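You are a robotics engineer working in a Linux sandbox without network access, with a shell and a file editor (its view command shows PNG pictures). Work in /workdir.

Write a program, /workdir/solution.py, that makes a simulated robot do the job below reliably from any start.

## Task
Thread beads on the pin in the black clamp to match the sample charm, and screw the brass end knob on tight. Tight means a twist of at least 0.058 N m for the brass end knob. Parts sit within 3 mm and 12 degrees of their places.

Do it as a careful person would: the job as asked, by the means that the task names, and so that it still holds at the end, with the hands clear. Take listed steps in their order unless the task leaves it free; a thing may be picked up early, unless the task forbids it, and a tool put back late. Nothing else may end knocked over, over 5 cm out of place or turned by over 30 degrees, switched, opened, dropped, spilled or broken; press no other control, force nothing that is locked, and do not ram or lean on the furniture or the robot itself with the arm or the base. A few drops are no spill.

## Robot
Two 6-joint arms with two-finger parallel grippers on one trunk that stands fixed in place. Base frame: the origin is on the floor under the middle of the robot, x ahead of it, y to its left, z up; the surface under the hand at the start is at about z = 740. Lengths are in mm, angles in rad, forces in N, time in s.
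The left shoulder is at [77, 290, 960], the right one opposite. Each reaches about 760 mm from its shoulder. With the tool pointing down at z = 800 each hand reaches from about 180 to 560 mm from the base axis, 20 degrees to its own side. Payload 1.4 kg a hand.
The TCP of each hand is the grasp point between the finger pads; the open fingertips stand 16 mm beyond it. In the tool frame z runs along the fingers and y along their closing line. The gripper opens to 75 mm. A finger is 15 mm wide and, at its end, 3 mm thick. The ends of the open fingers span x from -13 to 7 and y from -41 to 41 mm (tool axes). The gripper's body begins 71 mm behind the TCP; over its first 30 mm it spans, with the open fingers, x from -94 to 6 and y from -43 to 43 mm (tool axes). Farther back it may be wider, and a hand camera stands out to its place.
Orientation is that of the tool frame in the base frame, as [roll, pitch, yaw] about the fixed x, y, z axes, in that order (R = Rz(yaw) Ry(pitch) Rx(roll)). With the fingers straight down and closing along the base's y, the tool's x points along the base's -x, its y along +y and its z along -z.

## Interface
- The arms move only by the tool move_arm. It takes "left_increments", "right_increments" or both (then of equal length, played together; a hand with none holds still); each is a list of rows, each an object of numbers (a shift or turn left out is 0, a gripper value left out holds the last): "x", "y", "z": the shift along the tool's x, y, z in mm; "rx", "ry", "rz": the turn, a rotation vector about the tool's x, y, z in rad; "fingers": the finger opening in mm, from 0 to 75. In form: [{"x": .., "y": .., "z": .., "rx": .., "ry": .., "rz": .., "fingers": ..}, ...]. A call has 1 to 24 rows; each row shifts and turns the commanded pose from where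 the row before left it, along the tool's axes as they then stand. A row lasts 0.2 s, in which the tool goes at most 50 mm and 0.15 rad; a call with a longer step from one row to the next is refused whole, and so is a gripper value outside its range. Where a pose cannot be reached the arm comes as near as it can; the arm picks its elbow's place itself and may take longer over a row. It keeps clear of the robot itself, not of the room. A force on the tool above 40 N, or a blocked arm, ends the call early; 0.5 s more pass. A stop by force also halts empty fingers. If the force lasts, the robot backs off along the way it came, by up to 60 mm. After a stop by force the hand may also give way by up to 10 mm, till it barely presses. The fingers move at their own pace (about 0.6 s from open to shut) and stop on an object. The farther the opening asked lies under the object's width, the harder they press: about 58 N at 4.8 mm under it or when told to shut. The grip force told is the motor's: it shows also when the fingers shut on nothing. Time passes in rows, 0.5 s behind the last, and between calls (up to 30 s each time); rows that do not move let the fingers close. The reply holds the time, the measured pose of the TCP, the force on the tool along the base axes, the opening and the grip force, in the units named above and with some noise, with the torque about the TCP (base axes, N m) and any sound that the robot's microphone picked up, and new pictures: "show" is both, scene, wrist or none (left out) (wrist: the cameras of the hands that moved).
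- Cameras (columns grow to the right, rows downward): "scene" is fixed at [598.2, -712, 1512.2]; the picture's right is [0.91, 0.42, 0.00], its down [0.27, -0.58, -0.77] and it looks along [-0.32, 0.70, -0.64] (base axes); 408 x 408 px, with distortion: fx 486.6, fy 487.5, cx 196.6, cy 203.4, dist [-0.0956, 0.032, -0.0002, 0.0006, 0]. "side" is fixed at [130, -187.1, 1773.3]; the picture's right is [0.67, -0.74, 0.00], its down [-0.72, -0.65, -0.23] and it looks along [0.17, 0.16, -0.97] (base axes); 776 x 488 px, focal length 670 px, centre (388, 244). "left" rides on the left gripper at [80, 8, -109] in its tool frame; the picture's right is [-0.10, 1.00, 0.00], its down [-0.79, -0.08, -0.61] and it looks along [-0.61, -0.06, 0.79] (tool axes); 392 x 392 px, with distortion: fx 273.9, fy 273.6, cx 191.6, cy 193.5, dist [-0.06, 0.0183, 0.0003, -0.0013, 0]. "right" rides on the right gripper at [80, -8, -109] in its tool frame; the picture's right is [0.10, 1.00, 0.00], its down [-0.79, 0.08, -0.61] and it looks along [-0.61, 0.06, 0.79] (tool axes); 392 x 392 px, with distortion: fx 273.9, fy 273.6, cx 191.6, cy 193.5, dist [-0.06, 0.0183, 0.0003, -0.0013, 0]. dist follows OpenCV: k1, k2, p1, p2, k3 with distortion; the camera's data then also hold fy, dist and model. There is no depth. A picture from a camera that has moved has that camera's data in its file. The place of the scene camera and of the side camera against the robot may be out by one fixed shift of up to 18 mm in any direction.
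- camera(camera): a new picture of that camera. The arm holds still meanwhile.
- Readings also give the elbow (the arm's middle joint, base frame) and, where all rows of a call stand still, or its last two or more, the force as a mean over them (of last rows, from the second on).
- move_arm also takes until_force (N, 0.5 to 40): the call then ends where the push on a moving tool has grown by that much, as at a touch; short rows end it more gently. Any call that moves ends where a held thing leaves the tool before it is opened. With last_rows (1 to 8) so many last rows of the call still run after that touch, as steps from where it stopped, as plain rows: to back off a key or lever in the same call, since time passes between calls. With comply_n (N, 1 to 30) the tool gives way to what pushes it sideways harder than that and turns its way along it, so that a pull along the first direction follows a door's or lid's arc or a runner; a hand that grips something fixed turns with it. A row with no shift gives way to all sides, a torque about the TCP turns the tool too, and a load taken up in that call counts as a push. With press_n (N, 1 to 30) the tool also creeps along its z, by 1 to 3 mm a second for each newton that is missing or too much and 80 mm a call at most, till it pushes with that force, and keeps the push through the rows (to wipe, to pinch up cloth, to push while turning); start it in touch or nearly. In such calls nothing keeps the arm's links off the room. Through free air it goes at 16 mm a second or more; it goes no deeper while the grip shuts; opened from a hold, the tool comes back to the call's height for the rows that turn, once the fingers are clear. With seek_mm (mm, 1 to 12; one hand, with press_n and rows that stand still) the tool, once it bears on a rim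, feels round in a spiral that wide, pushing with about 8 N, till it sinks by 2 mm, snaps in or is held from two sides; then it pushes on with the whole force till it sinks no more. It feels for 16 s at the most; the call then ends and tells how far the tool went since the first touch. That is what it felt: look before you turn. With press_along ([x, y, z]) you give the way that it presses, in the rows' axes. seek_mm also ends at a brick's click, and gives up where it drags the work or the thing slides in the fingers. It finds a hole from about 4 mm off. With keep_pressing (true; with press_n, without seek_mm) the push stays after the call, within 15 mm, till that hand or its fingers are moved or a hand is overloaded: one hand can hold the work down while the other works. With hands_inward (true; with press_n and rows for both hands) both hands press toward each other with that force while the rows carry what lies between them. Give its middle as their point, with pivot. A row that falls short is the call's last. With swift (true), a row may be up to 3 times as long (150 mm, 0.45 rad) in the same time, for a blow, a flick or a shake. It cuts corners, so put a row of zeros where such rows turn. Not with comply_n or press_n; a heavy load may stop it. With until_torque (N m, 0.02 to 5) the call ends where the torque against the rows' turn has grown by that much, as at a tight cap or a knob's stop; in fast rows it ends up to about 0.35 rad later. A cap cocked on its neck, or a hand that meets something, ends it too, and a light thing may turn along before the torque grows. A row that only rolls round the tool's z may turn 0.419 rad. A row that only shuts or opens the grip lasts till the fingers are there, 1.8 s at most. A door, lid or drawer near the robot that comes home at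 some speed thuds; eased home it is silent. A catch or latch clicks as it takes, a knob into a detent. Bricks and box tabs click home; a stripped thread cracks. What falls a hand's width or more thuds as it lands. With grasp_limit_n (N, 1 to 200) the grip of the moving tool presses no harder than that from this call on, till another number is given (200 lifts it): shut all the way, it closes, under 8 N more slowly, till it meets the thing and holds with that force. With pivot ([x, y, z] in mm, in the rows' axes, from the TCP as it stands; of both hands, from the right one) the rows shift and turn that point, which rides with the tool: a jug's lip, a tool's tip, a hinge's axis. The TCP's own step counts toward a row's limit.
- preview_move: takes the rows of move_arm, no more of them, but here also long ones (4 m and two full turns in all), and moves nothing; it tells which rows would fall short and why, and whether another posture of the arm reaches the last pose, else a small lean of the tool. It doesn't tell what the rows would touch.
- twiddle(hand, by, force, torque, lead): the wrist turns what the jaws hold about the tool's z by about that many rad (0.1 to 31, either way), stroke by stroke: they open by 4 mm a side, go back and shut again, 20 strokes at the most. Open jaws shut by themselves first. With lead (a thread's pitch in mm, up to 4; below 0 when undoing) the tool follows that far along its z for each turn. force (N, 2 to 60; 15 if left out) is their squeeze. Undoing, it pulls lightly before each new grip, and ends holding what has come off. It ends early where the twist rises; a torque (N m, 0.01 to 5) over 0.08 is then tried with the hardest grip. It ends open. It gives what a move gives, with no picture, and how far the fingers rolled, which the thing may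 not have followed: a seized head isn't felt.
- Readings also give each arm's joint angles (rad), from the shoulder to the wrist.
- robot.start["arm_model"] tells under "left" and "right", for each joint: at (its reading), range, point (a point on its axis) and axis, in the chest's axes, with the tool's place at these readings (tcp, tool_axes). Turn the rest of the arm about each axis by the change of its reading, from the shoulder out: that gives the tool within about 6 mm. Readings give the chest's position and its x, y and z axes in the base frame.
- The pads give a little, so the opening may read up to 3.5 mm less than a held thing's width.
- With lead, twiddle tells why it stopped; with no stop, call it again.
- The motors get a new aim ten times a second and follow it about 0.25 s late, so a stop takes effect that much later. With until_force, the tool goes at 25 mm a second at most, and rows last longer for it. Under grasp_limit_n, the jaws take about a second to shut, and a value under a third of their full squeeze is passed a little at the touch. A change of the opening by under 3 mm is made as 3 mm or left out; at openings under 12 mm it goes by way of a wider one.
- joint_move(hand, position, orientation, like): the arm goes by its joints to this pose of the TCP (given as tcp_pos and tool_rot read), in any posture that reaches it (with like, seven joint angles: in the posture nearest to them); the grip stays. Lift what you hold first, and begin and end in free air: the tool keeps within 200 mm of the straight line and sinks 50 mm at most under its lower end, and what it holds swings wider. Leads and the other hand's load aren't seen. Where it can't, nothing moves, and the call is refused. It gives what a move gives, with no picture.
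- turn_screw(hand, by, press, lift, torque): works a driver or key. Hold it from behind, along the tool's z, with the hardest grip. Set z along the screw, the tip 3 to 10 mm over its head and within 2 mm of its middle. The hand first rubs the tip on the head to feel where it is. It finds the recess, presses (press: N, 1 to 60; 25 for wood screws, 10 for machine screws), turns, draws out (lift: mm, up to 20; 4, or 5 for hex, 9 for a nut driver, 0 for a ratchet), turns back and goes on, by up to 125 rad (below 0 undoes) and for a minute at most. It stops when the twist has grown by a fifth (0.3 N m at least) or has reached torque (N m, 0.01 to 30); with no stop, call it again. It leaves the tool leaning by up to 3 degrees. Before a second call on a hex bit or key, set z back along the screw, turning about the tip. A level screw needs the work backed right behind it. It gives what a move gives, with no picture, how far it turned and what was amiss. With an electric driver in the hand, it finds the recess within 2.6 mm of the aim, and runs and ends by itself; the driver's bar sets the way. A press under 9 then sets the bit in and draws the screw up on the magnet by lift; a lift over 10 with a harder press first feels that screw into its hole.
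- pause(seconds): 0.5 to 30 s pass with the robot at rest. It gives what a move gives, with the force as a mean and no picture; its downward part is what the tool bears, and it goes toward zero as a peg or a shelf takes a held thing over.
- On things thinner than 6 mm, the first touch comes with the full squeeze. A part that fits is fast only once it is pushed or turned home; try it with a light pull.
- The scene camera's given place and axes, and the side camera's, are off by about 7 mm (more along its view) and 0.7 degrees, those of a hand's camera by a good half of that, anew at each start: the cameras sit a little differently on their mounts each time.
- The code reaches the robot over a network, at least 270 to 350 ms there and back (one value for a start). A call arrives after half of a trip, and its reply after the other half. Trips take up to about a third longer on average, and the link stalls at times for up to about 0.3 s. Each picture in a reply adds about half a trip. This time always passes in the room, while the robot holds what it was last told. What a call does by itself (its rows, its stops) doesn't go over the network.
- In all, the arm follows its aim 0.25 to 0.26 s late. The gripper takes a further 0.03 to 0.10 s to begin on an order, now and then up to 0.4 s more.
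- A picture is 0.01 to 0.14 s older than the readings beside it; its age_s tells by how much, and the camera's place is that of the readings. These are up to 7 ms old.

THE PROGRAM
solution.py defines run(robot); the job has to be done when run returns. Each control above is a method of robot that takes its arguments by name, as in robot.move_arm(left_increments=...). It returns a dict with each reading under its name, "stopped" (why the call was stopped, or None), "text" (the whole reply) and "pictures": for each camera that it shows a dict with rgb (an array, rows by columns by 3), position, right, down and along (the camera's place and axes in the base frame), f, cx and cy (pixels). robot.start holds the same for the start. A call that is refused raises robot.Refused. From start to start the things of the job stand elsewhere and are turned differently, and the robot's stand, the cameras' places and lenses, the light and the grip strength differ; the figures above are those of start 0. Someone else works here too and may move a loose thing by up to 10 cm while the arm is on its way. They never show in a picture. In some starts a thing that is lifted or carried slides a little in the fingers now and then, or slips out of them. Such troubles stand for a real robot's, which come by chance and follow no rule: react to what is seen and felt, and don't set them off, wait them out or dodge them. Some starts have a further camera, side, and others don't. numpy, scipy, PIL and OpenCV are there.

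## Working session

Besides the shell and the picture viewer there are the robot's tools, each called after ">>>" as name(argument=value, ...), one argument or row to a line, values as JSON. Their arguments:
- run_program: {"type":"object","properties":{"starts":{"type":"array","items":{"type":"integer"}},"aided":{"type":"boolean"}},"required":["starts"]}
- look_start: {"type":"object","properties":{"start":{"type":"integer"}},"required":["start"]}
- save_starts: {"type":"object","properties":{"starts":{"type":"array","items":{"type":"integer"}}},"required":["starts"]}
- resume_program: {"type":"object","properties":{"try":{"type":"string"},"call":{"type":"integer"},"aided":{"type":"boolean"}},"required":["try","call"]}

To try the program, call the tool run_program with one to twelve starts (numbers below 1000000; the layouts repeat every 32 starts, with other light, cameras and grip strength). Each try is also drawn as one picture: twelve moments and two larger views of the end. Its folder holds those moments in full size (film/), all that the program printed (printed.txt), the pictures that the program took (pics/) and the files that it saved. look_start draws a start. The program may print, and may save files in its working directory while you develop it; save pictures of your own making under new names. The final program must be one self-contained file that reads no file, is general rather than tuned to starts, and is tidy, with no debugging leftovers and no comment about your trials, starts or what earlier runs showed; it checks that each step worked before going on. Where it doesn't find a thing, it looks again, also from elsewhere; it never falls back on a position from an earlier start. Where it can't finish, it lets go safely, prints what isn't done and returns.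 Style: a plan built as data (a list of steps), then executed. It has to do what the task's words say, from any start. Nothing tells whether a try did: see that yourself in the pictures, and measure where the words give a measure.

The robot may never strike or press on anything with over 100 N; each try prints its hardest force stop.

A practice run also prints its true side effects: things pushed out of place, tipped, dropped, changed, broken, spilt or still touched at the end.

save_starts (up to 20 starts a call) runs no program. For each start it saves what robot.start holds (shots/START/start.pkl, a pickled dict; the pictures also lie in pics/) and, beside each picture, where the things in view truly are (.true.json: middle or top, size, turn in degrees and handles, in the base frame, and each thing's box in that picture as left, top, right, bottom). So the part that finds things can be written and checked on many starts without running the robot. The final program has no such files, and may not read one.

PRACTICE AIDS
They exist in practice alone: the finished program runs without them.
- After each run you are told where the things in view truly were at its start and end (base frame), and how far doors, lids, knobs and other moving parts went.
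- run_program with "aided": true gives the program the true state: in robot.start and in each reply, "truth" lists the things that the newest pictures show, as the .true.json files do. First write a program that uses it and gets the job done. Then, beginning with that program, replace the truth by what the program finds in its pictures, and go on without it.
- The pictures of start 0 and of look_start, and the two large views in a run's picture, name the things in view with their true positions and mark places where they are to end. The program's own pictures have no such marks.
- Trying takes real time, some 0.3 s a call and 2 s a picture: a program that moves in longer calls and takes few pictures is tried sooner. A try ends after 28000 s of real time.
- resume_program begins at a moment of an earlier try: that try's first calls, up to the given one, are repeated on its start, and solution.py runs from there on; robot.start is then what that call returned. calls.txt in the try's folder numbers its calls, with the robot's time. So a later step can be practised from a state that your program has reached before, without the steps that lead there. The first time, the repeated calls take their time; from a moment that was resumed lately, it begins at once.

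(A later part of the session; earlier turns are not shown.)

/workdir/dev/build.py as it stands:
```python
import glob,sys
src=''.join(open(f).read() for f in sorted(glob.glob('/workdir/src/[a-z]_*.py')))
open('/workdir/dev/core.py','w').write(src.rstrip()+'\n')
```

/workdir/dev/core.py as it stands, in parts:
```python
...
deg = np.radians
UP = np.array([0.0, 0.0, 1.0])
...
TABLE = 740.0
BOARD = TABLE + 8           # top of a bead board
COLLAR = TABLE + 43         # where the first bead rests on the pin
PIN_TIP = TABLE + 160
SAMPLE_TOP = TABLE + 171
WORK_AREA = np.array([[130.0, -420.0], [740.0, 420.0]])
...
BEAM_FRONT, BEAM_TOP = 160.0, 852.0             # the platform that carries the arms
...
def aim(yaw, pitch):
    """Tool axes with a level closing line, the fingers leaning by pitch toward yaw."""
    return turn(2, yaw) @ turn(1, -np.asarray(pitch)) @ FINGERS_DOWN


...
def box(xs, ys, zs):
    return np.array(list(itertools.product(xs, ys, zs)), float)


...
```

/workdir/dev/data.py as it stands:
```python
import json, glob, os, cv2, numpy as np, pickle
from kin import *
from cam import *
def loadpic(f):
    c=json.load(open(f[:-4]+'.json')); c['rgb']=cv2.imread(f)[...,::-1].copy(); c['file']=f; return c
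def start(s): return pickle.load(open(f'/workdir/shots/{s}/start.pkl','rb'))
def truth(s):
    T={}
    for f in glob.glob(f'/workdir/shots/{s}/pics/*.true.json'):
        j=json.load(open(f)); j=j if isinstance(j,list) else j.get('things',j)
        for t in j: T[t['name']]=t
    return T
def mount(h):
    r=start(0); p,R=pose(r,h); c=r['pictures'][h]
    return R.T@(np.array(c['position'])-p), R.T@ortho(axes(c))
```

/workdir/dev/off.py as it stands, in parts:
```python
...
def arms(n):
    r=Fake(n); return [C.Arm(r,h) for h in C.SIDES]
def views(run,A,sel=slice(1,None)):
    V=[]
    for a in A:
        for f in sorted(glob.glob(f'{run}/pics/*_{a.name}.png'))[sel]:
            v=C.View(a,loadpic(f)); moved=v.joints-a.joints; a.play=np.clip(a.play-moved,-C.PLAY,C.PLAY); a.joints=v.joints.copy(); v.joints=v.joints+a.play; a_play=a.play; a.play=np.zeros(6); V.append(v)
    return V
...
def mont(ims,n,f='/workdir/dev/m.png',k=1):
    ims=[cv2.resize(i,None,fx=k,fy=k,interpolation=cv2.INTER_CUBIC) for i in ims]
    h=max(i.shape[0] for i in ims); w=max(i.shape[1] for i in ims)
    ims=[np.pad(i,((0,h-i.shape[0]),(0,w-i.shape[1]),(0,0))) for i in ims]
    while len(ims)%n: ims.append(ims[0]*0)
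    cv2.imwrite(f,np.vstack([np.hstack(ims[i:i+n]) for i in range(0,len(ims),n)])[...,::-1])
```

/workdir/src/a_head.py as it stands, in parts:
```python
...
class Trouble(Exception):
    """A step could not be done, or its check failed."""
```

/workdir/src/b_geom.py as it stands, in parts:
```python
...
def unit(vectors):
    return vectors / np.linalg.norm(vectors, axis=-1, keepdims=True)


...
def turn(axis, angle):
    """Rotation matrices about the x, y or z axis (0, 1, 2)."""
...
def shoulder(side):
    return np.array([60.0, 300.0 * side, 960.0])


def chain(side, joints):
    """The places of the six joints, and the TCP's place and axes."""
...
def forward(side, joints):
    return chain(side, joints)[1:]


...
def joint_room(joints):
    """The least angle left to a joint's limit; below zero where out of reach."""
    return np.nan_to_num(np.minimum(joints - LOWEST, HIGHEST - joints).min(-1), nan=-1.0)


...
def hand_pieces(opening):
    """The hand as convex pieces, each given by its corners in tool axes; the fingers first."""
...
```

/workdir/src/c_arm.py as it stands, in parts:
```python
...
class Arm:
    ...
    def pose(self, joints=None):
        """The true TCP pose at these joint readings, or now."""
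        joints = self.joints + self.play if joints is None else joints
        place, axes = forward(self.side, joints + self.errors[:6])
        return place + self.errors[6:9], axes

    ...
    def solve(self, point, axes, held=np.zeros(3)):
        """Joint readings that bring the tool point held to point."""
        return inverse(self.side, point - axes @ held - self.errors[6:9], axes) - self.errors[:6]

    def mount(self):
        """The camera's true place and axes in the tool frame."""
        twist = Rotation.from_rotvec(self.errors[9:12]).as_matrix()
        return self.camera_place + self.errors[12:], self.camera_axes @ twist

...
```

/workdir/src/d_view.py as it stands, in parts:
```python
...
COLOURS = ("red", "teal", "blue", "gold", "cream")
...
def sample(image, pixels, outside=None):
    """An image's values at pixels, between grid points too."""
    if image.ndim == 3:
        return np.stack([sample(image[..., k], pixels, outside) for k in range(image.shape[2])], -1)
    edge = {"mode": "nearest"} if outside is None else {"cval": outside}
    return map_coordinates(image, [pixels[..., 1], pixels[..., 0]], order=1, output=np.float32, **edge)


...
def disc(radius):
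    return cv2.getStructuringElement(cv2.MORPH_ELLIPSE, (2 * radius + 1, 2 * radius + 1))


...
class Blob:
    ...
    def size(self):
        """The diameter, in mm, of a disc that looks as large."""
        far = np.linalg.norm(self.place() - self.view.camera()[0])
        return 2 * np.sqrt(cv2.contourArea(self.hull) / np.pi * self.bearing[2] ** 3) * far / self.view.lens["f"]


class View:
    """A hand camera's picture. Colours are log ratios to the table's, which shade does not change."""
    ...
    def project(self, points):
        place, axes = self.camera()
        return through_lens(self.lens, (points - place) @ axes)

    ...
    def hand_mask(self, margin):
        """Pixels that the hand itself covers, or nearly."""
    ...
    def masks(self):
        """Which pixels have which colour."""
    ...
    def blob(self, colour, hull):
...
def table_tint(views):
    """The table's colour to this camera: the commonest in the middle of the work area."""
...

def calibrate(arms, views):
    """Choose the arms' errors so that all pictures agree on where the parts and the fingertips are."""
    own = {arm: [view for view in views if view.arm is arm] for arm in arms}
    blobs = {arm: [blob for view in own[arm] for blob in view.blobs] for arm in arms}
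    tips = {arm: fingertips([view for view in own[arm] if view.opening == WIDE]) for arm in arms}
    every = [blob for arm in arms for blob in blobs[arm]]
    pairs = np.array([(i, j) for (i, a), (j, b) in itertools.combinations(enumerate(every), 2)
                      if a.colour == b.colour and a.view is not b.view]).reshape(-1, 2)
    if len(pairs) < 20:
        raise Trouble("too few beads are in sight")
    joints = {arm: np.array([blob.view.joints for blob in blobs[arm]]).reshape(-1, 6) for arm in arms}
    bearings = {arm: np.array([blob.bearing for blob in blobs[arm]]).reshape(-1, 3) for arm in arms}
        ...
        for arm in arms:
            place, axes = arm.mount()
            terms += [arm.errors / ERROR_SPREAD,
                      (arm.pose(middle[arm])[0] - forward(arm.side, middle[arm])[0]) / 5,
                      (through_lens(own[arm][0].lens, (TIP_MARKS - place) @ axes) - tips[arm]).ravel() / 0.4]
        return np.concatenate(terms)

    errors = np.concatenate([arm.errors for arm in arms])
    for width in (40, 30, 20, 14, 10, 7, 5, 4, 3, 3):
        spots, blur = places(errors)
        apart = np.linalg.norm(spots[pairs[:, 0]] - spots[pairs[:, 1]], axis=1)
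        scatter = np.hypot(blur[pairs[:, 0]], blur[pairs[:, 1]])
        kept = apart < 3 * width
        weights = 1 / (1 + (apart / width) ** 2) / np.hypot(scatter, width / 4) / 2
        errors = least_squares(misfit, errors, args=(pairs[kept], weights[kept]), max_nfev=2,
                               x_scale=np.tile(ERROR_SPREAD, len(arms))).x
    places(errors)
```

View /workdir/dev/m.png

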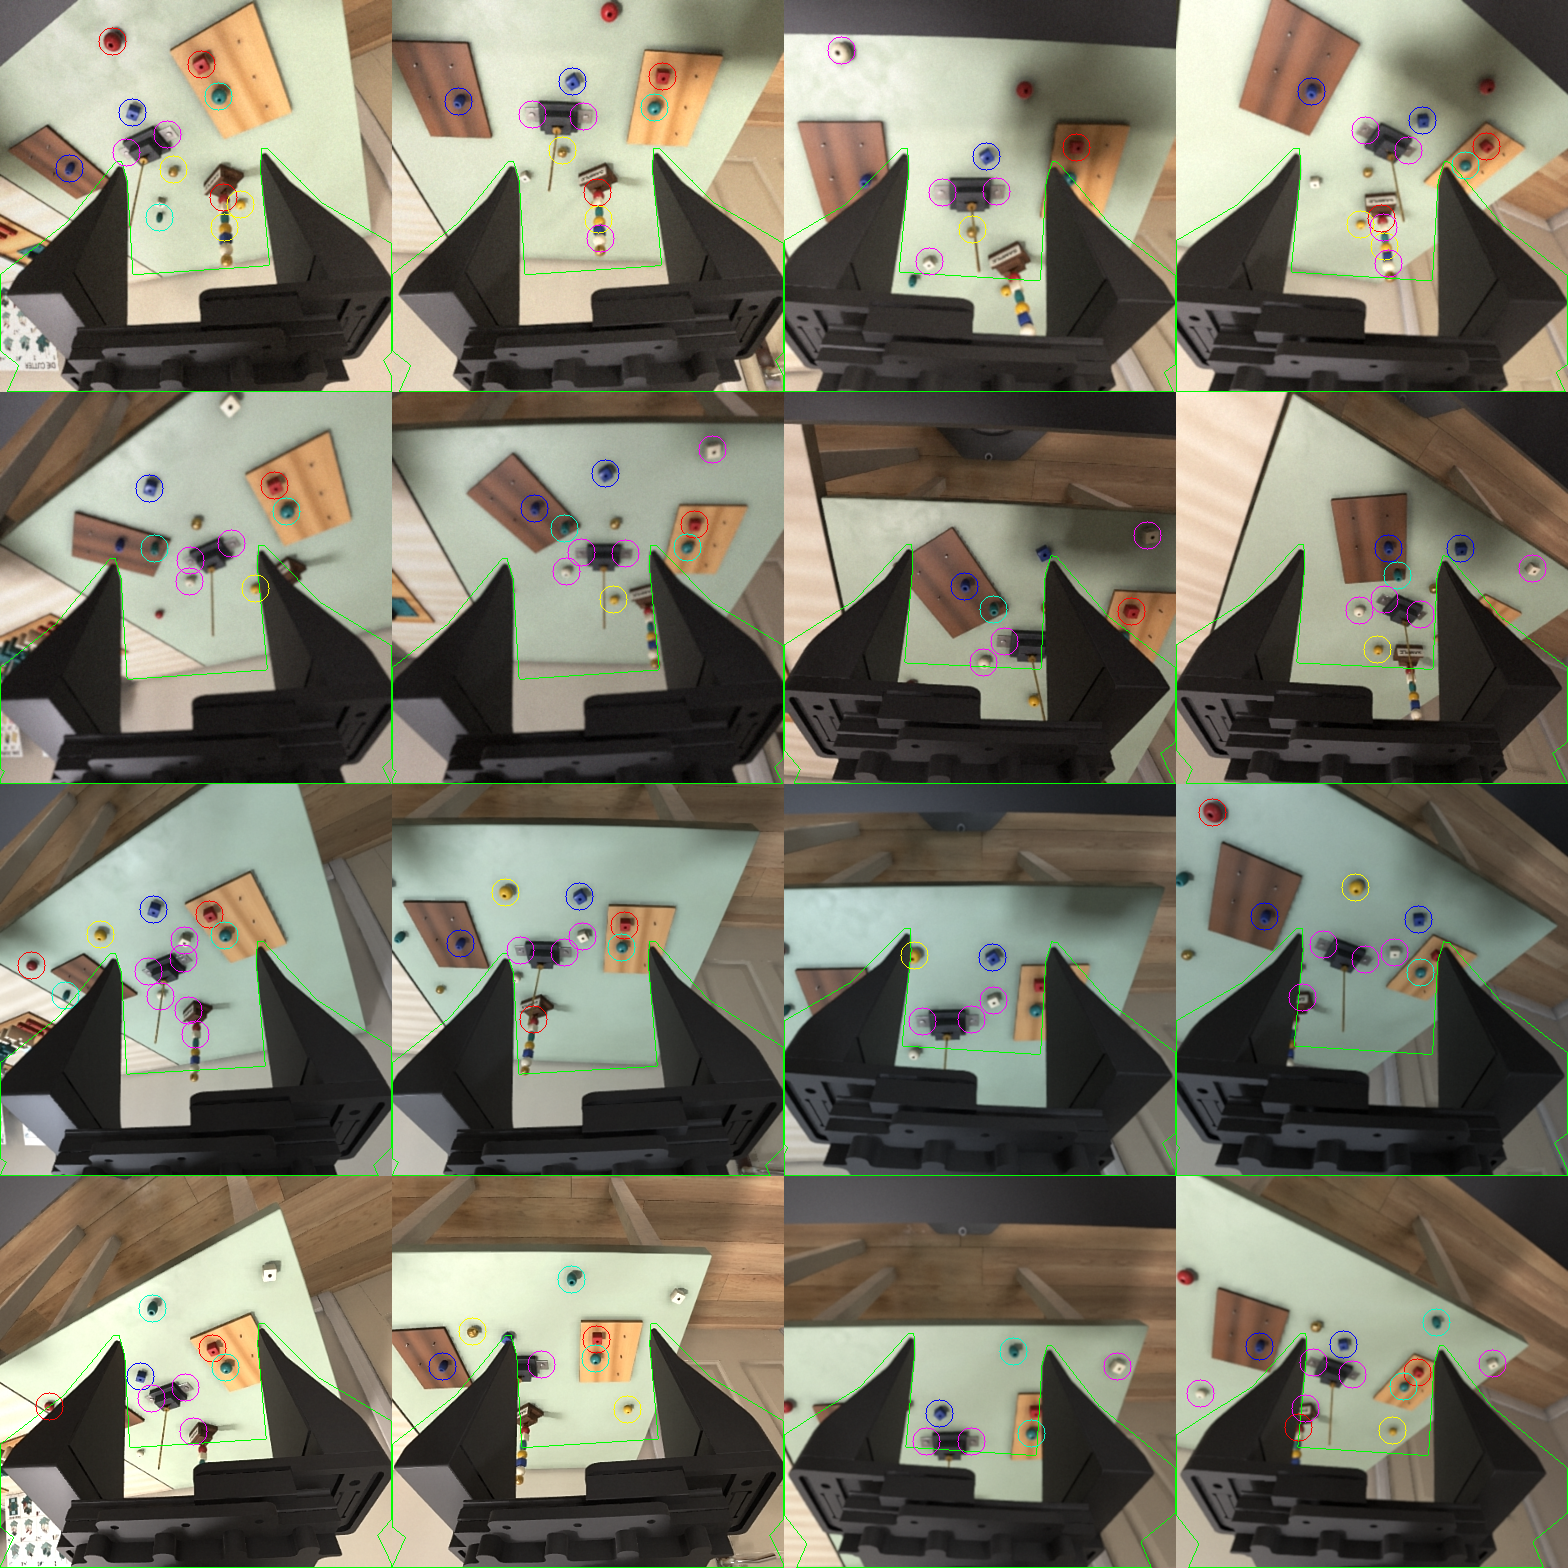

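View /workdir/start0/pics/000_scene.png

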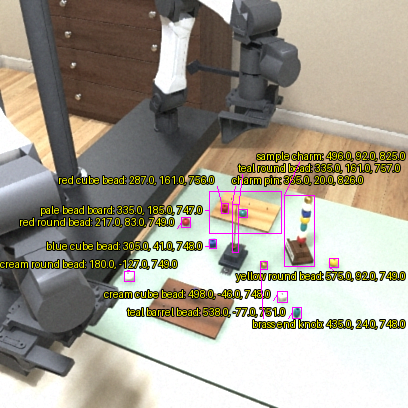

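```bash
cd /workdir; cat > src/e_world.py <<'EOF'


# ---------------------------------------------------------------- where things are

BOARD_HALF = np.array([52.0, 76.0])
PEGS = box((-24, 24), (-48, 0, 48), [0])[:, :2]


@dataclass(eq=False)
class Part:
    """A loose bead or the knob."""
    colour: str
    middle: np.ndarray
    size: float = 0.0            # as it looks from afar
    yellowness: float = 0.0
    shape: Shape = None          # known once it has been seen from close by
    axes: np.ndarray = None      # the third runs along the hole


def upright(spots, heights):
    """Points at each of the heights over each spot."""
    spots = np.asarray(spots, float)[..., None, :2]
    return np.concatenate(np.broadcast_arrays(spots[..., :1], spots[..., 1:], np.reshape(heights, (-1, 1))), -1)


def votes(views, images, points):
    """The mean, over the views that see them, of what the images show at each row of points."""
    total, count = 0.0, 0.0
    for view, image in zip(views, images):
        pixels = view.project(points)
        seen = sample(view.free, pixels, 0)
        total = total + (sample(image, pixels, 0) * seen).sum(-1)
        count = count + seen.sum(-1)
    return total / (count + points.shape[-2])


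def best_column(views, images, heights, around=None):
    """The spot over which the images agree best on an upright column, and how well."""
    spot = WORK_AREA.mean(0) if around is None else around
    spans = [(np.ptp(WORK_AREA, axis=0) / 2, 5.0)] if around is None else []
    for span, step in spans + [((8, 8), 1.0)]:
        spots = spot + box(np.arange(-span[0], span[0], step), np.arange(-span[1], span[1], step), [0])[:, :2]
        blurred = [cv2.GaussianBlur(image.astype(np.float32), (0, 0), 1 + 0.3 * step) for image in images]
        score = votes(views, blurred, upright(spots, heights))
        spot = spots[score.argmax()]
    return spot, score.max()


def thin_lines(view):
    """Where a picture shows a thin line that is darker than both its sides."""
    logs = np.log(cv2.GaussianBlur(view.rgb[..., 2], (0, 0), 0.7) + 10)
    return np.clip(cv2.morphologyEx(logs, cv2.MORPH_BLACKHAT, disc(4)) / 0.5, 0, 1)


def bead_colours(view):
    mask = np.any([view.masks[colour] for colour in COLOURS], axis=0).astype(np.uint8)
    return cv2.morphologyEx(cv2.morphologyEx(mask, cv2.MORPH_CLOSE, disc(2)), cv2.MORPH_OPEN, disc(3))


@lru_cache(None)
def hand_faces(opening):
    return [np.unique(ConvexHull(piece).equations.round(4), axis=0) for piece in hand_pieces(opening)]


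class World:
    """What stands on the table, and how far an arm keeps from it."""

    def __init__(self, arms):
        self.arms = arms
        self.pin = self.sample = None
        self.boards, self.parts = [], []

    def find_fixtures(self, views):
        lines = [thin_lines(view) for view in views]
        self.pin, pin_score = best_column(views, lines, np.linspace(COLLAR + 15, PIN_TIP - 8, 5), self.pin)
        colours = [bead_colours(view) for view in views]
        self.sample, sample_score = best_column(views, colours, np.linspace(COLLAR, PIN_TIP - 20, 5), self.sample)
        clamp = votes(views, [view.masks["black"] for view in views], box(*([v - 12, v + 12] for v in self.pin), [765]))
        self.scores = pin_score, sample_score, clamp
        if pin_score < 0.2 or clamp < 0.3:
            raise Trouble("the pin in its clamp is not in sight")
        if sample_score < 0.4:
            raise Trouble("the sample charm is not in sight")

    def find_boards(self, views):
        step = 2.0
        xs, ys = (np.arange(*span, step) for span in WORK_AREA.T)
        cells = box(xs, ys, [BOARD])[:, None]
        wood = votes(views, [view.masks["board"] for view in views], cells)
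        table = votes(views, [view.masks["table"] for view in views], cells)
        mask = ((wood > 0.15) & (wood > table)).reshape(len(xs), len(ys)).astype(np.uint8)
        mask = cv2.morphologyEx(cv2.morphologyEx(mask, cv2.MORPH_CLOSE, disc(3)), cv2.MORPH_OPEN, disc(3))
        self.boards = []
        for contour in cv2.findContours(mask, cv2.RETR_EXTERNAL, cv2.CHAIN_APPROX_SIMPLE)[0]:
            corners = cv2.boxPoints(cv2.minAreaRect(contour))[:, ::-1] * step + WORK_AREA[0]
            short, long = sorted(np.diff(corners[:3], axis=0), key=np.linalg.norm)
            if np.abs(np.linalg.norm([short, long], axis=1) - 2 * BOARD_HALF).max() < 25:
                self.boards.append((corners.mean(0), unit(np.array([short, long]))))

    def floor(self, points, margin=0.0):
        """The height of the table or the board under points."""
        height = np.full(points.shape[:-1], TABLE)
        for middle, axes in self.boards:
            height[(np.abs((points[..., :2] - middle) @ axes.T) < BOARD_HALF + margin).all(-1)] = BOARD
        return height

    def is_loose(self, blob):
        """Whether a blob is neither a bit of the clamp nor of a charm."""
        place, camera = blob.place(), blob.view.camera()[0]
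        if (np.abs(place[:2] - self.pin) < (26, 56)).all() or np.linalg.norm(place[:2] - self.sample) < 36:
            return False
        heights = np.arange(TABLE + 15, SAMPLE_TOP, 6)
        columns = upright(self.sample, heights) - camera
        return np.linalg.norm(np.cross(columns, unit(place - camera)), axis=1).min() > 17

    def find_parts(self, views):
        """Gather the blobs that several views agree on."""
        blobs = [blob for view in views for blob in view.blobs if self.is_loose(blob)]
        places = np.array([blob.place() for blob in blobs]).reshape(-1, 3)
        colours = np.array([blob.colour for blob in blobs])
        apart = np.linalg.norm(places[:, None, :2] - places[:, :2], axis=-1)
        alike, left = (apart < 10) & (colours[:, None] == colours), np.ones(len(blobs), bool)
        self.parts = []
        while (alike & left)[left].sum(1).max(initial=0) >= 2:
            first = ((alike & left).sum(1) * left).argmax()
            group = np.flatnonzero(alike[first] & left)
            self.parts.append(Part(colours[first], np.median(places[group], axis=0),
                                   np.median([blobs[i].size() for i in group]),
                                   np.median([blobs[i].yellowness for i in group])))
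            self.parts[-1].count = len(group)
            left &= ~(apart[first] < np.where(colours == colours[first], 24, 14))

    def obstacles(self, arm, without):
        """Balls (x, y, z, radius) that cover the things, with the room that each needs."""
        groups = [(box([BEAM_FRONT - 12], np.arange(-400, 401, 20), [BEAM_TOP - 12]), 24)]
        if self.pin is not None:
            groups += [(box(self.pin[0] + np.r_[-10, 10], self.pin[1] + np.r_[-16, 0, 16], [TABLE + 22]), 20),
                       (box(self.pin[:1], self.pin[1] + np.r_[-36, 36], [TABLE]), 17),
                       (upright(self.sample, np.linspace(TABLE + 20, SAMPLE_TOP - 9, 10)), 22),
                       (upright(self.sample + 22 * turn(2, deg(np.arange(0, 360, 45)))[:, :2, 0], [TABLE + 8]), 23)]
            if "pin" not in without:
                groups.append((upright(self.pin, np.linspace(COLLAR, PIN_TIP + 2, 9)), 19))
        groups += [(part.middle, 14) for part in self.parts if part not in without]
        groups += [(upright(middle + PEGS @ axes, [BOARD + 3]), 6) for middle, axes in self.boards]
        for other in self.arms:
            if other is not arm:
                places, tcp, _ = chain(other.side, other.joints)
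                groups.append((np.vstack([np.linspace(places[2], places[3], 4), np.linspace(places[4], tcp, 3)]), 95))
        return np.vstack([np.pad(np.reshape(points, (-1, 3)), ((0, 0), (0, 1)), constant_values=radius)
                          for points, radius in groups])

    def clearance(self, arm, joints, opening=None, without=()):
        """The room to spare round the arm at each row of joint readings; below zero it is too near something."""
        opening = round(arm.opening if opening is None else opening)
        balls = self.obstacles(arm, without)
        links, tcp, axes = chain(arm.side, joints + arm.errors[:6])
        tcp = tcp + arm.errors[6:9]
        local = (balls[:, :3] - tcp[:, None]) @ axes
        room = [((local @ faces[:, :3].T + faces[:, 3]).max(-1) - balls[:, 3]).min(-1) for faces in hand_faces(opening)]
        for start, end in itertools.pairwise(links[2:5]):
            for point in np.linspace(start, end, 4)[1:] + arm.errors[6:9]:
                room.append((np.linalg.norm(balls[:, :3] - point[:, None], axis=-1) - balls[:, 3]).min(-1) - 50)
        corners = np.vstack(hand_pieces(opening))
        points = tcp[:, None] + corners @ axes.swapaxes(1, 2)
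        ground = np.where(points[..., 0] < BEAM_FRONT + 5, BEAM_TOP + 5, self.floor(points, 4))
        room.append((points[..., 2] - ground - np.where(corners[:, 2] > 0, 0, 4)).min(-1))
        return np.min(room, axis=0)

    def is_clear(self, arm, start, goal, ends, without):
        """Whether the joints can go straight from start to goal; more room is asked far from the ends."""
        far = np.linalg.norm(np.diff(forward(arm.side, np.linspace(start, goal, 5))[0], axis=0), axis=1).sum()
        path = np.linspace(start, goal, int(far / 10 + np.abs(goal - start).max() / 0.08) + 2)
        away = np.linalg.norm(arm.pose(path)[0][:, None] - ends[:, :3], axis=-1)
        needed = np.minimum((ends[:, 3] + 0.2 * away).min(1), 14)
        return (self.clearance(arm, path, without=without) >= needed).all()

    def route(self, arm, goal, without=()):
        """Joint waypoints from where the arm is to goal that keep clear of everything."""
        pair = np.array([arm.joints, goal])
        ends = np.column_stack([arm.pose(pair)[0], np.minimum(self.clearance(arm, pair, without=without), 2) - 2])
        if self.is_clear(arm, *pair, ends, without):
            return pair[1:]
        random = np.random.default_rng(0)
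        exits = []
        for joints in pair:
            place, axes = arm.pose(joints)
            shifts = random.normal(size=(90, 3)) * 0.35 + UP
            shifts *= random.uniform(20, 230, (90, 1))
            tips = Rotation.from_rotvec(np.outer(random.normal(0.1, 0.2, 90), np.cross(place - shoulder(arm.side), UP) / 450))
            options = arm.solve(place + shifts, tips.as_matrix() @ axes)
            options = options[joint_room(options) > 0.05]
            options = options[self.clearance(arm, options, without=without) > 14] if len(options) else options
            exits.append([joints] + [via for via in options if self.is_clear(arm, joints, via, ends, without)])
        paths = [np.array([pair[0], out, back, pair[1]]) for out, back in itertools.product(*exits)]
        paths.sort(key=lambda path: np.linalg.norm(np.diff(path, axis=0) * (4, 4, 3, 2, 2, 1), axis=1).sum())
        for path in paths[:60] + paths[60::max(1, len(paths) // 150)]:
            if self.is_clear(arm, path[1], path[2], ends, without):
                return np.array([b for a, b in itertools.pairwise(path) if np.any(a != b)])
        raise Trouble(f"the {arm.name} arm has no clear way")
EOF
cat > dev/t11.py <<'EOF'
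from off import *
ims=[]
for s in (0,1,3,5):
    A=arms(s); V=views(f'../runs/011_start{s}',A,slice(1,11)); T=truth(s)
    t=time.process_time()
    for a in A: a.table_tint=C.table_tint([v for v in V if v.arm is a])
    C.calibrate(A,V,lambda b:True); W=C.World(A); t1=time.process_time()
    W.find_fixtures(V); print('==',s,W.pin-T['charm pin']['centre'][:2],W.sample-T['sample charm']['centre'][:2],np.array(W.scores))
    C.calibrate(A,V,W.is_loose,(7,5,4,3,3)); W.find_fixtures(V); print('  ',W.pin-T['charm pin']['centre'][:2],W.sample-T['sample charm']['centre'][:2],np.array(W.scores))
    W.find_boards(V); W.find_parts(V); print('   t %.1f %.1f'%(t1-t,time.process_time()-t1))
    print('  ',[(m.round(),np.degrees(np.arctan2(a[0,1],a[0,0])).round()) for m,a in W.boards],[(t['centre'][:2],t['yaw']) for n,t in T.items() if 'board' in n])
    for p in W.parts:
        n=min(T,key=lambda n:np.linalg.norm(p.middle-T[n]['centre'])); print('    %-6s %-18s'%(p.colour,n),p.count,p.middle-T[n]['centre'],'%.1f %.2f'%(p.size,p.yellowness))
EOF
python - <<'EOF'
import re
f='/workdir/src/d_view.py'; s=open(f).read()
s=s.replace('def calibrate(arms, views):','def calibrate(arms, views, wanted, widths=(40, 30, 20, 14, 10, 7, 5)):')
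s=s.replace('for blob in view.blobs] for arm in arms}','for blob in view.blobs if wanted(blob)] for arm in arms}')
s=s.replace('for width in (40, 30, 20, 14, 10, 7, 5, 4, 3, 3):','for width in widths:')
open(f,'w').write(s)
EOF
python dev/build.py; cd dev; timeout 300 python t11.py
```

```text
== 0 [2. 0.] [-43. 266.] [0.56 0.88 0.55]
   [2. 0.] [-49. 264.] [0.53 0.88 0.51]
   t 1.8 1.8
   [(array([ 335., -144.]), np.float64(91.0)), (array([333., 185.]), np.float64(90.0))] [([335.0, 185.0], -90.0)]
    blue   blue cube bead     18 [0.43 0.48 1.  ] 17.2 -0.43
    red    red cube bead      16 [-0.08  0.34  1.  ] 18.3 0.16
    teal   teal round bead    16 [-0.71  0.25  0.  ] 16.1 -0.01
    blue   cream round bead   13 [158.55   5.27   8.  ] 12.6 -0.58
    teal   teal barrel bead   12 [ 0.78  1.55 -2.  ] 14.0 0.01
    gold   yellow round bead  11 [-2.43  2.11  0.  ] 18.6 0.76
    cream  cream cube bead    9 [-6.19  4.82  1.  ] 11.8 0.11
    red    yellow round bead  9 [-51.99   4.4    8.  ] 16.8 0.07
    gold   brass end knob     7 [-6.44  4.55  1.  ] 11.0 0.52
    red    red round bead     6 [-0.24 -0.98  0.  ] 16.5 -0.04
    gold   yellow round bead  5 [44.62 15.48  0.  ] 23.3 0.97
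    cream  cream round bead   3 [ 0.96 -2.46  0.  ] 18.3 0.09
    red    yellow round bead  2 [-60.92 -27.13   8.  ] 15.5 0.08
    gold   yellow round bead  2 [ 50.36 103.05   0.  ] 21.5 0.86
    cream  yellow round bead  2 [120.26 161.12   0.  ] 18.8 0.04
    cream  yellow round bead  2 [-15.45  52.31   0.  ] 15.6 0.05Traceback (most recent call last):
  File "/workdir/dev/t11.py", line 8, in <module>
    W.find_fixtures(V); print('==',s,W.pin-T['charm pin']['centre'][:2],W.sample-T['sample charm']['centre'][:2],np.array(W.scores))
    ~~~~~~~~~~~~~~~^^^
  File "/workdir/dev/core.py", line 671, in find_fixtures
    raise Trouble("the pin in its clamp is not in sight")
core.Trouble: the pin in its clamp is not in sight
```

```bash
cd /workdir; cat > dev/t12.py <<'EOF'
from off import *
ims=[]
for s in (0,1,3,5):
    A=arms(s); V=views(f'../runs/011_start{s}',A,slice(1,11)); T=truth(s)
    for a in A: a.table_tint=C.table_tint([v for v in V if v.arm is a])
    for v in (V[2],V[14]):
        ims+=[np.dstack([C.thin_lines(v)*255,C.bead_colours(v)*160,v.masks['black']*200]).astype(np.uint8)]
mont(ims,4)
EOF
cd dev; timeout 300 python t12.py
```

```text
(no output)
```

View /workdir/dev/m.png

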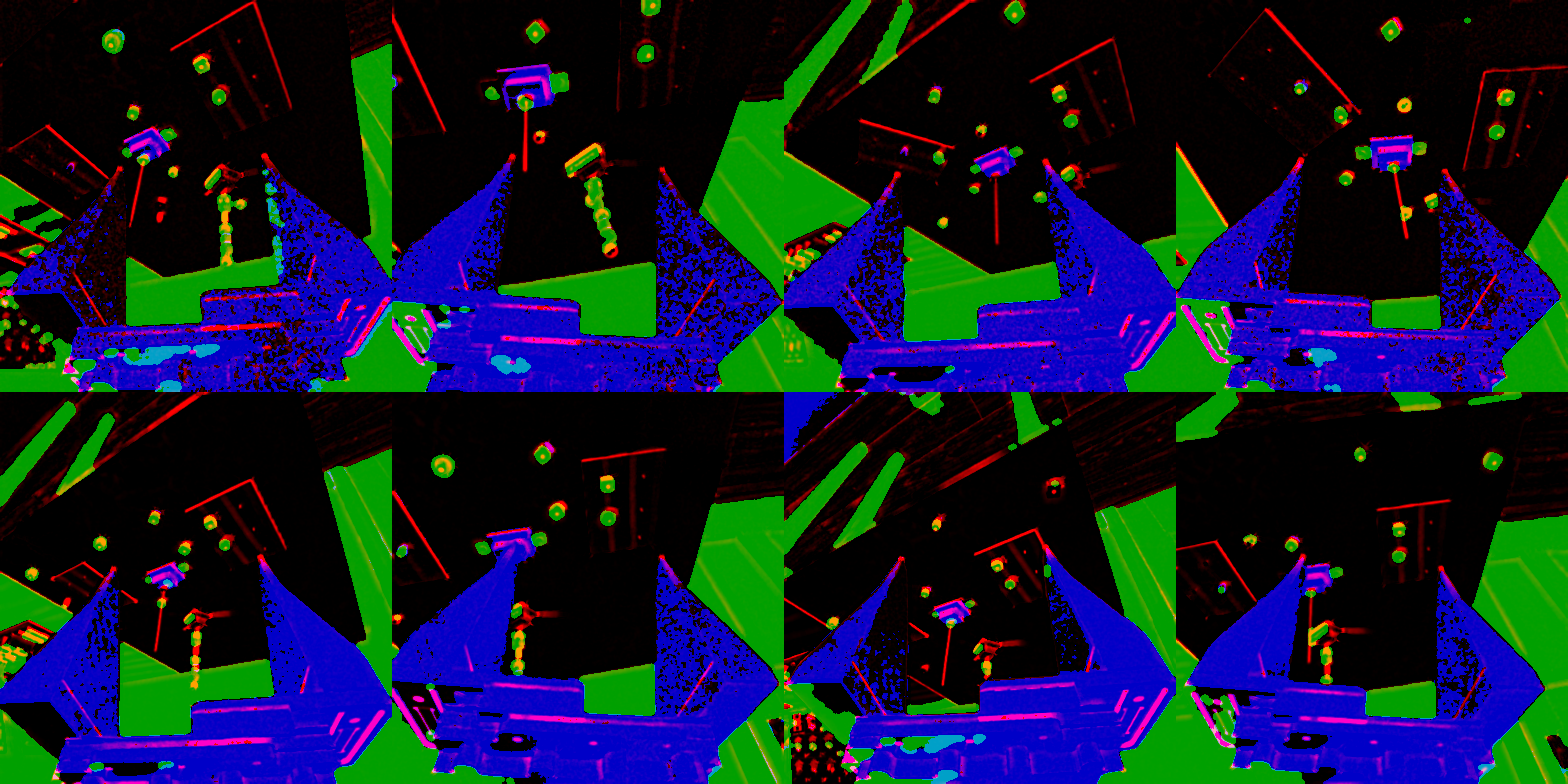

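```bash
cd /workdir; python - <<'EOF'
f='/workdir/src/e_world.py'; s=open(f).read()
a=s.index('def best_column'); b=s.index('@lru_cache(None)\ndef hand_faces')
s=s[:a]+'''def best_column(views, signs, around=None):
    """The spot that the views agree on best, and how well. A sign is an image per view and the heights at which it shows."""
    spot = WORK_AREA.mean(0) if around is None else around
    spans = [(np.ptp(WORK_AREA, axis=0) / 2, 5.0)] if around is None else []
    for span, step in spans + [((8, 8), 1.0)]:
        spots = spot + box(np.arange(-span[0], span[0], step), np.arange(-span[1], span[1], step), [0])[:, :2]
        score = 1.0
        for images, heights in signs:
            blurred = [cv2.GaussianBlur(image.astype(np.float32), (0, 0), 1 + 0.3 * step) for image in images]
            score = score * votes(views, blurred, upright(spots, heights))
        spot = spots[score.argmax()]
    return spot, score.max()


def thin_lines(view):
    """Where a picture shows a thin line that is darker than both its sides."""
    logs = np.log(cv2.GaussianBlur(view.rgb[..., 2], (0, 0), 0.7) + 10)
    return np.clip(cv2.morphologyEx(logs, cv2.MORPH_BLACKHAT, disc(4)) / 0.5, 0, 1)


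def bead_colours(view):
    """Where a picture shows bead colours in patches as wide as a bead."""
    mask = np.any([view.masks[colour] for colour in COLOURS], axis=0).astype(np.uint8)
    wide = cv2.dilate(cv2.morphologyEx(mask, cv2.MORPH_OPEN, np.ones((31, 31), np.uint8)), disc(6))
    return cv2.morphologyEx(cv2.morphologyEx(mask & ~wide, cv2.MORPH_CLOSE, disc(2)), cv2.MORPH_OPEN, disc(3))


'''+s[b:]
a=s.index('    def find_fixtures'); b=s.index('    def find_boards')
s=s[:a]+'''    def find_fixtures(self, views):
        black = [cv2.dilate((view.masks["black"] & view.free).astype(np.uint8), disc(4)) for view in views]
        self.pin, pin_score = best_column(views, [([thin_lines(view) for view in views], np.linspace(COLLAR + 15, PIN_TIP - 8, 5)),
                                                  (black, [TABLE + 18])], self.pin)
        self.sample, sample_score = best_column(views, [([bead_colours(view) for view in views],
                                                         np.linspace(COLLAR, PIN_TIP - 20, 5))], self.sample)
        self.scores = pin_score, sample_score
        if pin_score < 0.12:
            raise Trouble("the pin in its clamp is not in sight")
        if sample_score < 0.3:
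            raise Trouble("the sample charm is not in sight")

'''+s[b:]
open(f,'w').write(s)
EOF
python dev/build.py; cd dev; timeout 300 python t11.py
```

```text
== 0 [2. 0.] [-1.  0.] [0.53 0.87]
   [2. 0.] [-2.  0.] [0.5  0.87]
   t 1.7 1.8
   [(array([ 336., -143.]), np.float64(90.0)), (array([333., 185.]), np.float64(90.0))] [([335.0, 185.0], -90.0)]
    blue   blue cube bead     18 [0.44 0.58 1.  ] 17.2 -0.43
    red    red cube bead      16 [-0.07  0.37  1.  ] 18.3 0.16
    teal   teal round bead    16 [-0.72  0.31  0.  ] 16.1 -0.01
    blue   cream round bead   13 [158.53   5.38   8.  ] 12.6 -0.58
    teal   teal barrel bead   12 [ 0.76  1.6  -2.  ] 14.0 0.01
    gold   yellow round bead  9 [-2.68  2.1   0.  ] 18.9 0.76
    cream  cream cube bead    9 [-6.15  4.89  1.  ] 11.8 0.11
    gold   brass end knob     7 [-6.41  4.6   1.  ] 11.0 0.52
    red    red round bead     6 [-0.19 -0.81  0.  ] 16.5 -0.04
    cream  cream round bead   3 [ 1.  -2.2  0. ] 18.3 0.09
== 1 [-1.  5.] [1. 4.] [0.45 0.82]
   [-1.  5.] [1. 4.] [0.45 0.82]
   t 1.7 1.9
   [(array([432., 239.]), np.float64(90.0)), (array([365., -48.]), np.float64(124.0))] [([369.0, -54.0], -55.0), ([435.0, 235.0], -90.0)]
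    cream  cream round bead   20 [-3.72  5.3   0.  ] 17.7 0.05
    teal   teal barrel bead   18 [ 0.02  5.53 -2.  ] 13.3 -0.04
    blue   blue cube bead     17 [-1.02  5.42  1.  ] 16.7 -0.44
    blue   blue barrel bead   17 [ 0.02  5.58 -2.  ] 12.4 -0.58
    red    red cube bead      16 [-0.82  5.28  1.  ] 18.8 0.19
    gold   yellow round bead  15 [-4.18  4.3   0.  ] 19.6 0.81
    teal   teal round bead    14 [-1.68  4.49  0.  ] 15.1 -0.03
    cream  cream cube bead    12 [-1.01  6.04  1.  ] 19.6 0.06
    red    red round bead     6 [-5.55  6.66  0.  ] 13.7 -0.03
    gold   brass end knob     6 [-4.3   4.33  1.  ] 10.9 0.58
== 3 [ 3. -1.] [10. -3.] [0.5  0.73]
   [ 3. -2.] [ 8. -3.] [0.49 0.76]
   t 1.6 2.0
   [(array([435., 134.]), np.float64(90.0)), (array([ 434., -193.]), np.float64(90.0))] [([435.0, -195.0], -90.0), ([435.0, 135.0], -90.0)]
    cream  cream cube bead    19 [ 2.43 -0.99  1.  ] 20.1 0.05
    blue   blue cube bead     18 [ 2.55 -0.69  1.  ] 17.6 -0.43
    gold   yellow round bead  16 [ 1.49 -0.48  0.  ] 18.9 0.96
    teal   teal round bead    15 [ 2.31 -0.86  0.  ] 15.9 -0.04
    cream  cream round bead   13 [ 2.24 -1.73  0.  ] 18.8 0.06
    red    red cube bead      13 [ 2.52 -0.19  1.  ] 19.7 0.16
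    blue   blue barrel bead   11 [ 4.   -2.36 -2.  ] 13.2 -0.64
    red    red round bead     4 [ 1.28 -1.34  0.  ] 15.6 -0.06
    teal   teal barrel bead   4 [ 3.22 -3.29 -2.  ] 14.8 -0.03Traceback (most recent call last):
  File "/workdir/dev/t11.py", line 8, in <module>
    W.find_fixtures(V); print('==',s,W.pin-T['charm pin']['centre'][:2],W.sample-T['sample charm']['centre'][:2],np.array(W.scores))
                                                                                 ~^^^^^^^^^^^^^^^^
KeyError: 'sample charm'
```

```bash
cd /workdir; cat > dev/t13.py <<'EOF'
from off import *
import re
S=[(250,230,-5,-18,0),(400,250,5,-10,8),(510,210,-10,12,0),(490,60,0,18,-10),(400,90,-45,-5,0),(380,-50,-15,10,10),(260,-30,-55,-8,0),(230,70,-10,-22,-8),(340,150,25,5,0),(330,200,-70,10,0)]
A=arms(0); xs=np.arange(170,660,35); ys=np.arange(-380,381,40); G=C.box(xs,ys,[749]); cnt=np.zeros(len(G))
for a in A:
    v=C.View(a,start(0)['pictures'][a.name])
    for x,y,yaw,p,r in S:
        R=C.aim(C.deg(yaw*a.side),C.deg(p))@C.turn(0,C.deg(r*a.side)); q=a.solve(np.array([x,y*a.side,985.]),R)
        if a.side>0: print(np.degrees(q).round(),np.degrees(C.joint_room(q)).round(),(np.vstack(C.hand_pieces(75))@R.T)[:,2].min().round())
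        v.joints=q; pl=v.camera()[0]; cnt+=(C.sample(~v.hand_mask(12),v.project(G),0)>0.9)&(np.linalg.norm(G-pl,axis=1)<430)
print(ys); 
for x,row in zip(xs,cnt.reshape(len(xs),-1).astype(int)): print(x,row)
P=np.array([t['centre'] for s in range(32) for n,t in truth(s).items() if n.endswith('bead') or 'knob' in n]); print(P.min(0),P.max(0))
P=np.array([t['centre'] for s in range(32) for n,t in truth(s).items() if 'sample' in n]); print(P.min(0),P.max(0))
P=np.array([t['centre'] for s in range(32) for n,t in truth(s).items() if 'board' in n]); print(P.min(0),P.max(0))
EOF
cd dev; timeout 300 python t13.py
```

```text
[-15.  10.   9.  -1.  -3.  10.] -1.0 -17.0
[ -3.  35. -30.   3.  -9.   8.] -5.0 -22.0
[-11.  49. -57.  -4.   0.   1.] 2.0 -17.0
[-33.  nan  nan  nan  18.  33.] -57.0 -24.0
[-33.  54. -65.  16.   1. -12.] -18.0 -16.0
[-44.  50. -58.  -5.  -4.  28.] 1.0 -24.0
[-58.  53. -61.  17.  -0.   3.] -19.0 -17.0
[-45.  31. -18.  10.  -6.  33.] -12.0 -22.0
[-24.  13.  -2. -14.   4.  49.] 12.0 -17.0
[-22.   4.   9. -19.  -7. -47.] 17.0 -17.0
[-380 -340 -300 -260 -220 -180 -140 -100  -60  -20   20   60  100  140  180  220  260  300  340  380]
170 [1 1 1 2 2 4 5 5 5 5 5 5 5 5 4 2 2 1 1 1]
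205 [1 1 1 2 2 3 5 5 5 7 7 5 5 5 3 2 2 1 1 1]
240 [1 1 2 2 2 3 5 5 7 6 6 7 5 5 3 2 2 2 2 1]
275 [1 2 2 4 3 3 5 4 7 6 6 7 4 5 3 3 4 2 2 2]
310 [3 2 2 5 5 6 6 7 7 6 6 7 7 6 6 5 5 2 2 3]
345 [2 2 2 4 5 6 8 9 8 7 7 8 9 8 6 5 4 2 2 2]
380 [ 1  2  2  4  5  6  8  8  7 10 10  8  8  8  6  5  4  2  2  1]
415 [1 1 1 3 6 6 5 7 7 8 8 8 8 6 6 6 3 1 1 1]
450 [ 1  1  0  3  5  5  5  7 10  9  8 10  7  5  5  5  3  0  1  1]
485 [1 0 0 3 4 6 6 6 6 6 7 6 6 6 6 4 3 0 0 1]
520 [0 0 1 4 4 4 6 3 4 6 6 4 3 6 4 4 4 1 0 0]
555 [1 1 2 2 4 4 2 1 2 4 4 2 1 2 4 4 3 2 1 1]
590 [1 1 1 1 2 2 2 1 1 1 1 1 1 2 2 2 1 1 1 1]
625 [1 1 1 1 1 1 1 1 1 0 0 1 1 1 1 1 1 1 1 1]
[ 180. -354.  747.] [694. 384. 759.]
[477. -62. 825.] [664. 218. 825.]
[ 300. -555.  747.] [625. 285. 748.]
```

```bash
cd /workdir; python - <<'EOF'
f='/workdir/src/e_world.py'; s=open(f).read()
s=s.replace('''        """The height of the table or the board under points."""
        height = np.full(points.shape[:-1], TABLE)
''','''        """The height of the table or the board under points; above everything while nothing is known."""
        height = np.full(points.shape[:-1], TABLE if self.pin is not None else SAMPLE_TOP + 25)
''')
s=s.replace("np.where(points[..., 0] < BEAM_FRONT + 5, BEAM_TOP + 5, self.floor(points, 4))","np.maximum((points[..., 0] < BEAM_FRONT + 5) * (BEAM_TOP + 5), self.floor(points, 4))")
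s+='''
    def viewpoint(self, arm, target, swing, pitch, distance, aside=0.0):
        """Joint readings for a look at target, as near to the wish as reach and room allow, and how far from it they are.

        swing is the hand's yaw from the line out of the shoulder; aside rolls the hand out of the level.
        """
        changes = box(deg(np.arange(-75, 76, 12.5)), deg(np.arange(-30, 61, 6)), np.arange(0, 260, 20))
        cost = np.linalg.norm(changes / (deg(25), deg(15), 50), axis=1)
        swings, pitches, distances = (changes + (swing, pitch, distance)).T
        axes = aim(heading(arm, target) + swings, pitches) @ turn(0, aside)
        held = arm.mount()[0] * (1, 0, 1) + np.outer(distances, SIGHT_LINE)
        options = arm.solve(target - np.einsum("nij,nj->ni", axes, held), axes)
        order = [i for i in np.argsort(cost) if joint_room(options[i]) > deg(3)]
        for first in range(0, len(order), 100):
            some = order[first:first + 100]
            for i in np.compress(self.clearance(arm, options[some]) > 12, some)[:1]:
                return options[i], cost[i]
        return None, np.inf


def heading(arm, point):
    """The yaw of the line from the arm's shoulder to point."""
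    return np.arctan2(point[1] - shoulder(arm.side)[1], point[0] - shoulder(arm.side)[0])
'''
s=s.replace('''PEGS = box((-24, 24), (-48, 0, 48), [0])[:, :2]
''','''PEGS = box((-24, 24), (-48, 0, 48), [0])[:, :2]
SIGHT_LINE = turn(1, deg(-23)) @ UP     # in tool axes, from the camera past the fingertips
''')
s=s.replace("order = [i for i in np.argsort(cost) if joint_room(options[i]) > deg(3)]","order = np.argsort(cost)\n        order = order[joint_room(options[order]) > deg(3)]")
open(f,'w').write(s)
EOF
python dev/build.py; cat > dev/t13.py <<'EOF'
from off import *
S=[(230,290,0,0),(420,300,25,8),(620,290,-20,0),(630,110,25,-8),(470,140,-35,0),(300,130,35,0),(200,60,-10,10),(380,10,15,-10),(560,-40,-10,0),(300,-90,20,0)]
A=arms(0); xs=np.arange(170,710,35); ys=np.arange(-380,381,40); G=C.box(xs,ys,[749]); cnt=np.zeros(len(G)); W=C.World(A)
for a in A: a.joints=a.solve(np.array([270,380*a.side,1020.]),C.aim(C.deg(20*a.side),0)); print(np.degrees(a.joints))
for a in A:
    v=C.View(a,start(0)['pictures'][a.name])
    for x,y,sw,r in S:
        t=time.process_time()
        q,c=W.viewpoint(a,np.array([x,y*a.side,749.]),C.deg(sw*a.side),C.deg(-12),330,C.deg(r*a.side)); p,R=a.pose(q)
        if a.side>0: print(np.degrees(q).round(),'%.1f'%c,p.round(),np.degrees(np.arccos(-R[2,2])).round(),'%.2f'%(time.process_time()-t))
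        v.joints=q; pl=v.camera()[0]; cnt+=(C.sample(~v.hand_mask(12),v.project(G),0)>0.9)&(np.linalg.norm(G-pl,axis=1)<470)
print('   ',ys//10); 
for x,row in zip(xs,cnt.reshape(len(xs),-1).astype(int)): print(x,row)
EOF
cd dev; timeout 300 python t13.py
```

```text
[20.71 -0.19  5.68 -5.49 -0.   -0.71]
[-20.71  -0.19   5.68  -5.49  -0.     0.71]
[-3. -4. 24. -8. -0.  0.] 0.4 [219. 291. 969.] 12.0 0.01
[ 9. 21. -9. -8. -9. 16.] 0.9 [370. 312. 984.] 10.0 0.01
[  4.  42. -44.  -9.  -5. -24.] 2.0 [505. 334. 978.] 12.0 0.01
[-30.  43. -44. -12.  15.  24.] 2.6 [469.  89. 977.] 20.0 0.01
[-16.  25. -16. -14.  -4. -40.] 1.4 [421. 214. 973.] 6.0 0.01
[-29.  20.  -4.  -6.  -6.  28.] 0.4 [289. 130. 969.] 12.0 0.01
[-48.  12.   2.  -5.  -7. -22.] 0.9 [224. 112. 983.] 12.0 0.01
[-51.  30. -23.  -8.  10.  -1.] 1.5 [309.  36. 977.] 10.0 0.01
[-30.  34. -31. -21.  -4. -13.] 2.6 [446.  71. 979.] 18.0 0.01
[-61.  27. -19. -14.   2.  23.] 1.4 [231. -35. 973.] 6.0 0.01
    [-38 -34 -30 -26 -22 -18 -14 -10  -6  -2   2   6  10  14  18  22  26  30  34  38]
170 [1 1 2 2 2 3 3 5 7 6 6 7 6 4 3 2 2 2 1 1]
205 [1 2 3 3 4 5 5 6 8 7 7 8 7 5 5 4 3 3 2 1]
240 [ 1  2  3  3  4  5  6  8  9 10 10  9  8  6  5  4  3  3  2  1]
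275 [ 1  3  2  2  3  5  6  9 10 11 11 10  9  6  5  3  2  2  3  1]
310 [ 1  3  3  3  5  4  4  8 10  9  9 10  9  5  4  5  3  3  3  1]
345 [1 3 3 4 5 6 8 9 9 8 8 9 9 9 6 5 4 3 3 1]
380 [ 1  3  3  2  4  6  9 10 10  6  5 10 10  9  6  4  2  3  3  2]
415 [ 2  3  2  3  3  9  7 10  8  8  7  8 10  8  9  3  3  2  3  2]
450 [ 1  2  2  4  4  6  8  7  9 10 10 10  7  8  6  4  4  2  2  1]
485 [ 1  2  3  3  4  7  7  9 11 10 10 10 10  7  7  4  3  3  2  1]
520 [2 3 4 4 4 6 7 9 9 5 5 9 9 7 6 4 4 4 3 2]
555 [2 4 4 4 3 4 7 7 6 5 5 6 7 8 4 3 4 4 4 2]
590 [2 3 4 3 3 4 4 5 5 4 4 5 5 4 4 3 3 4 4 2]
625 [1 1 3 3 3 4 3 3 4 4 4 4 3 3 4 3 3 3 1 1]
660 [1 1 1 3 3 4 2 2 3 2 3 3 2 2 4 3 3 1 1 1]
695 [1 1 1 1 2 3 2 2 2 2 2 2 2 2 4 2 2 1 1 1]
```

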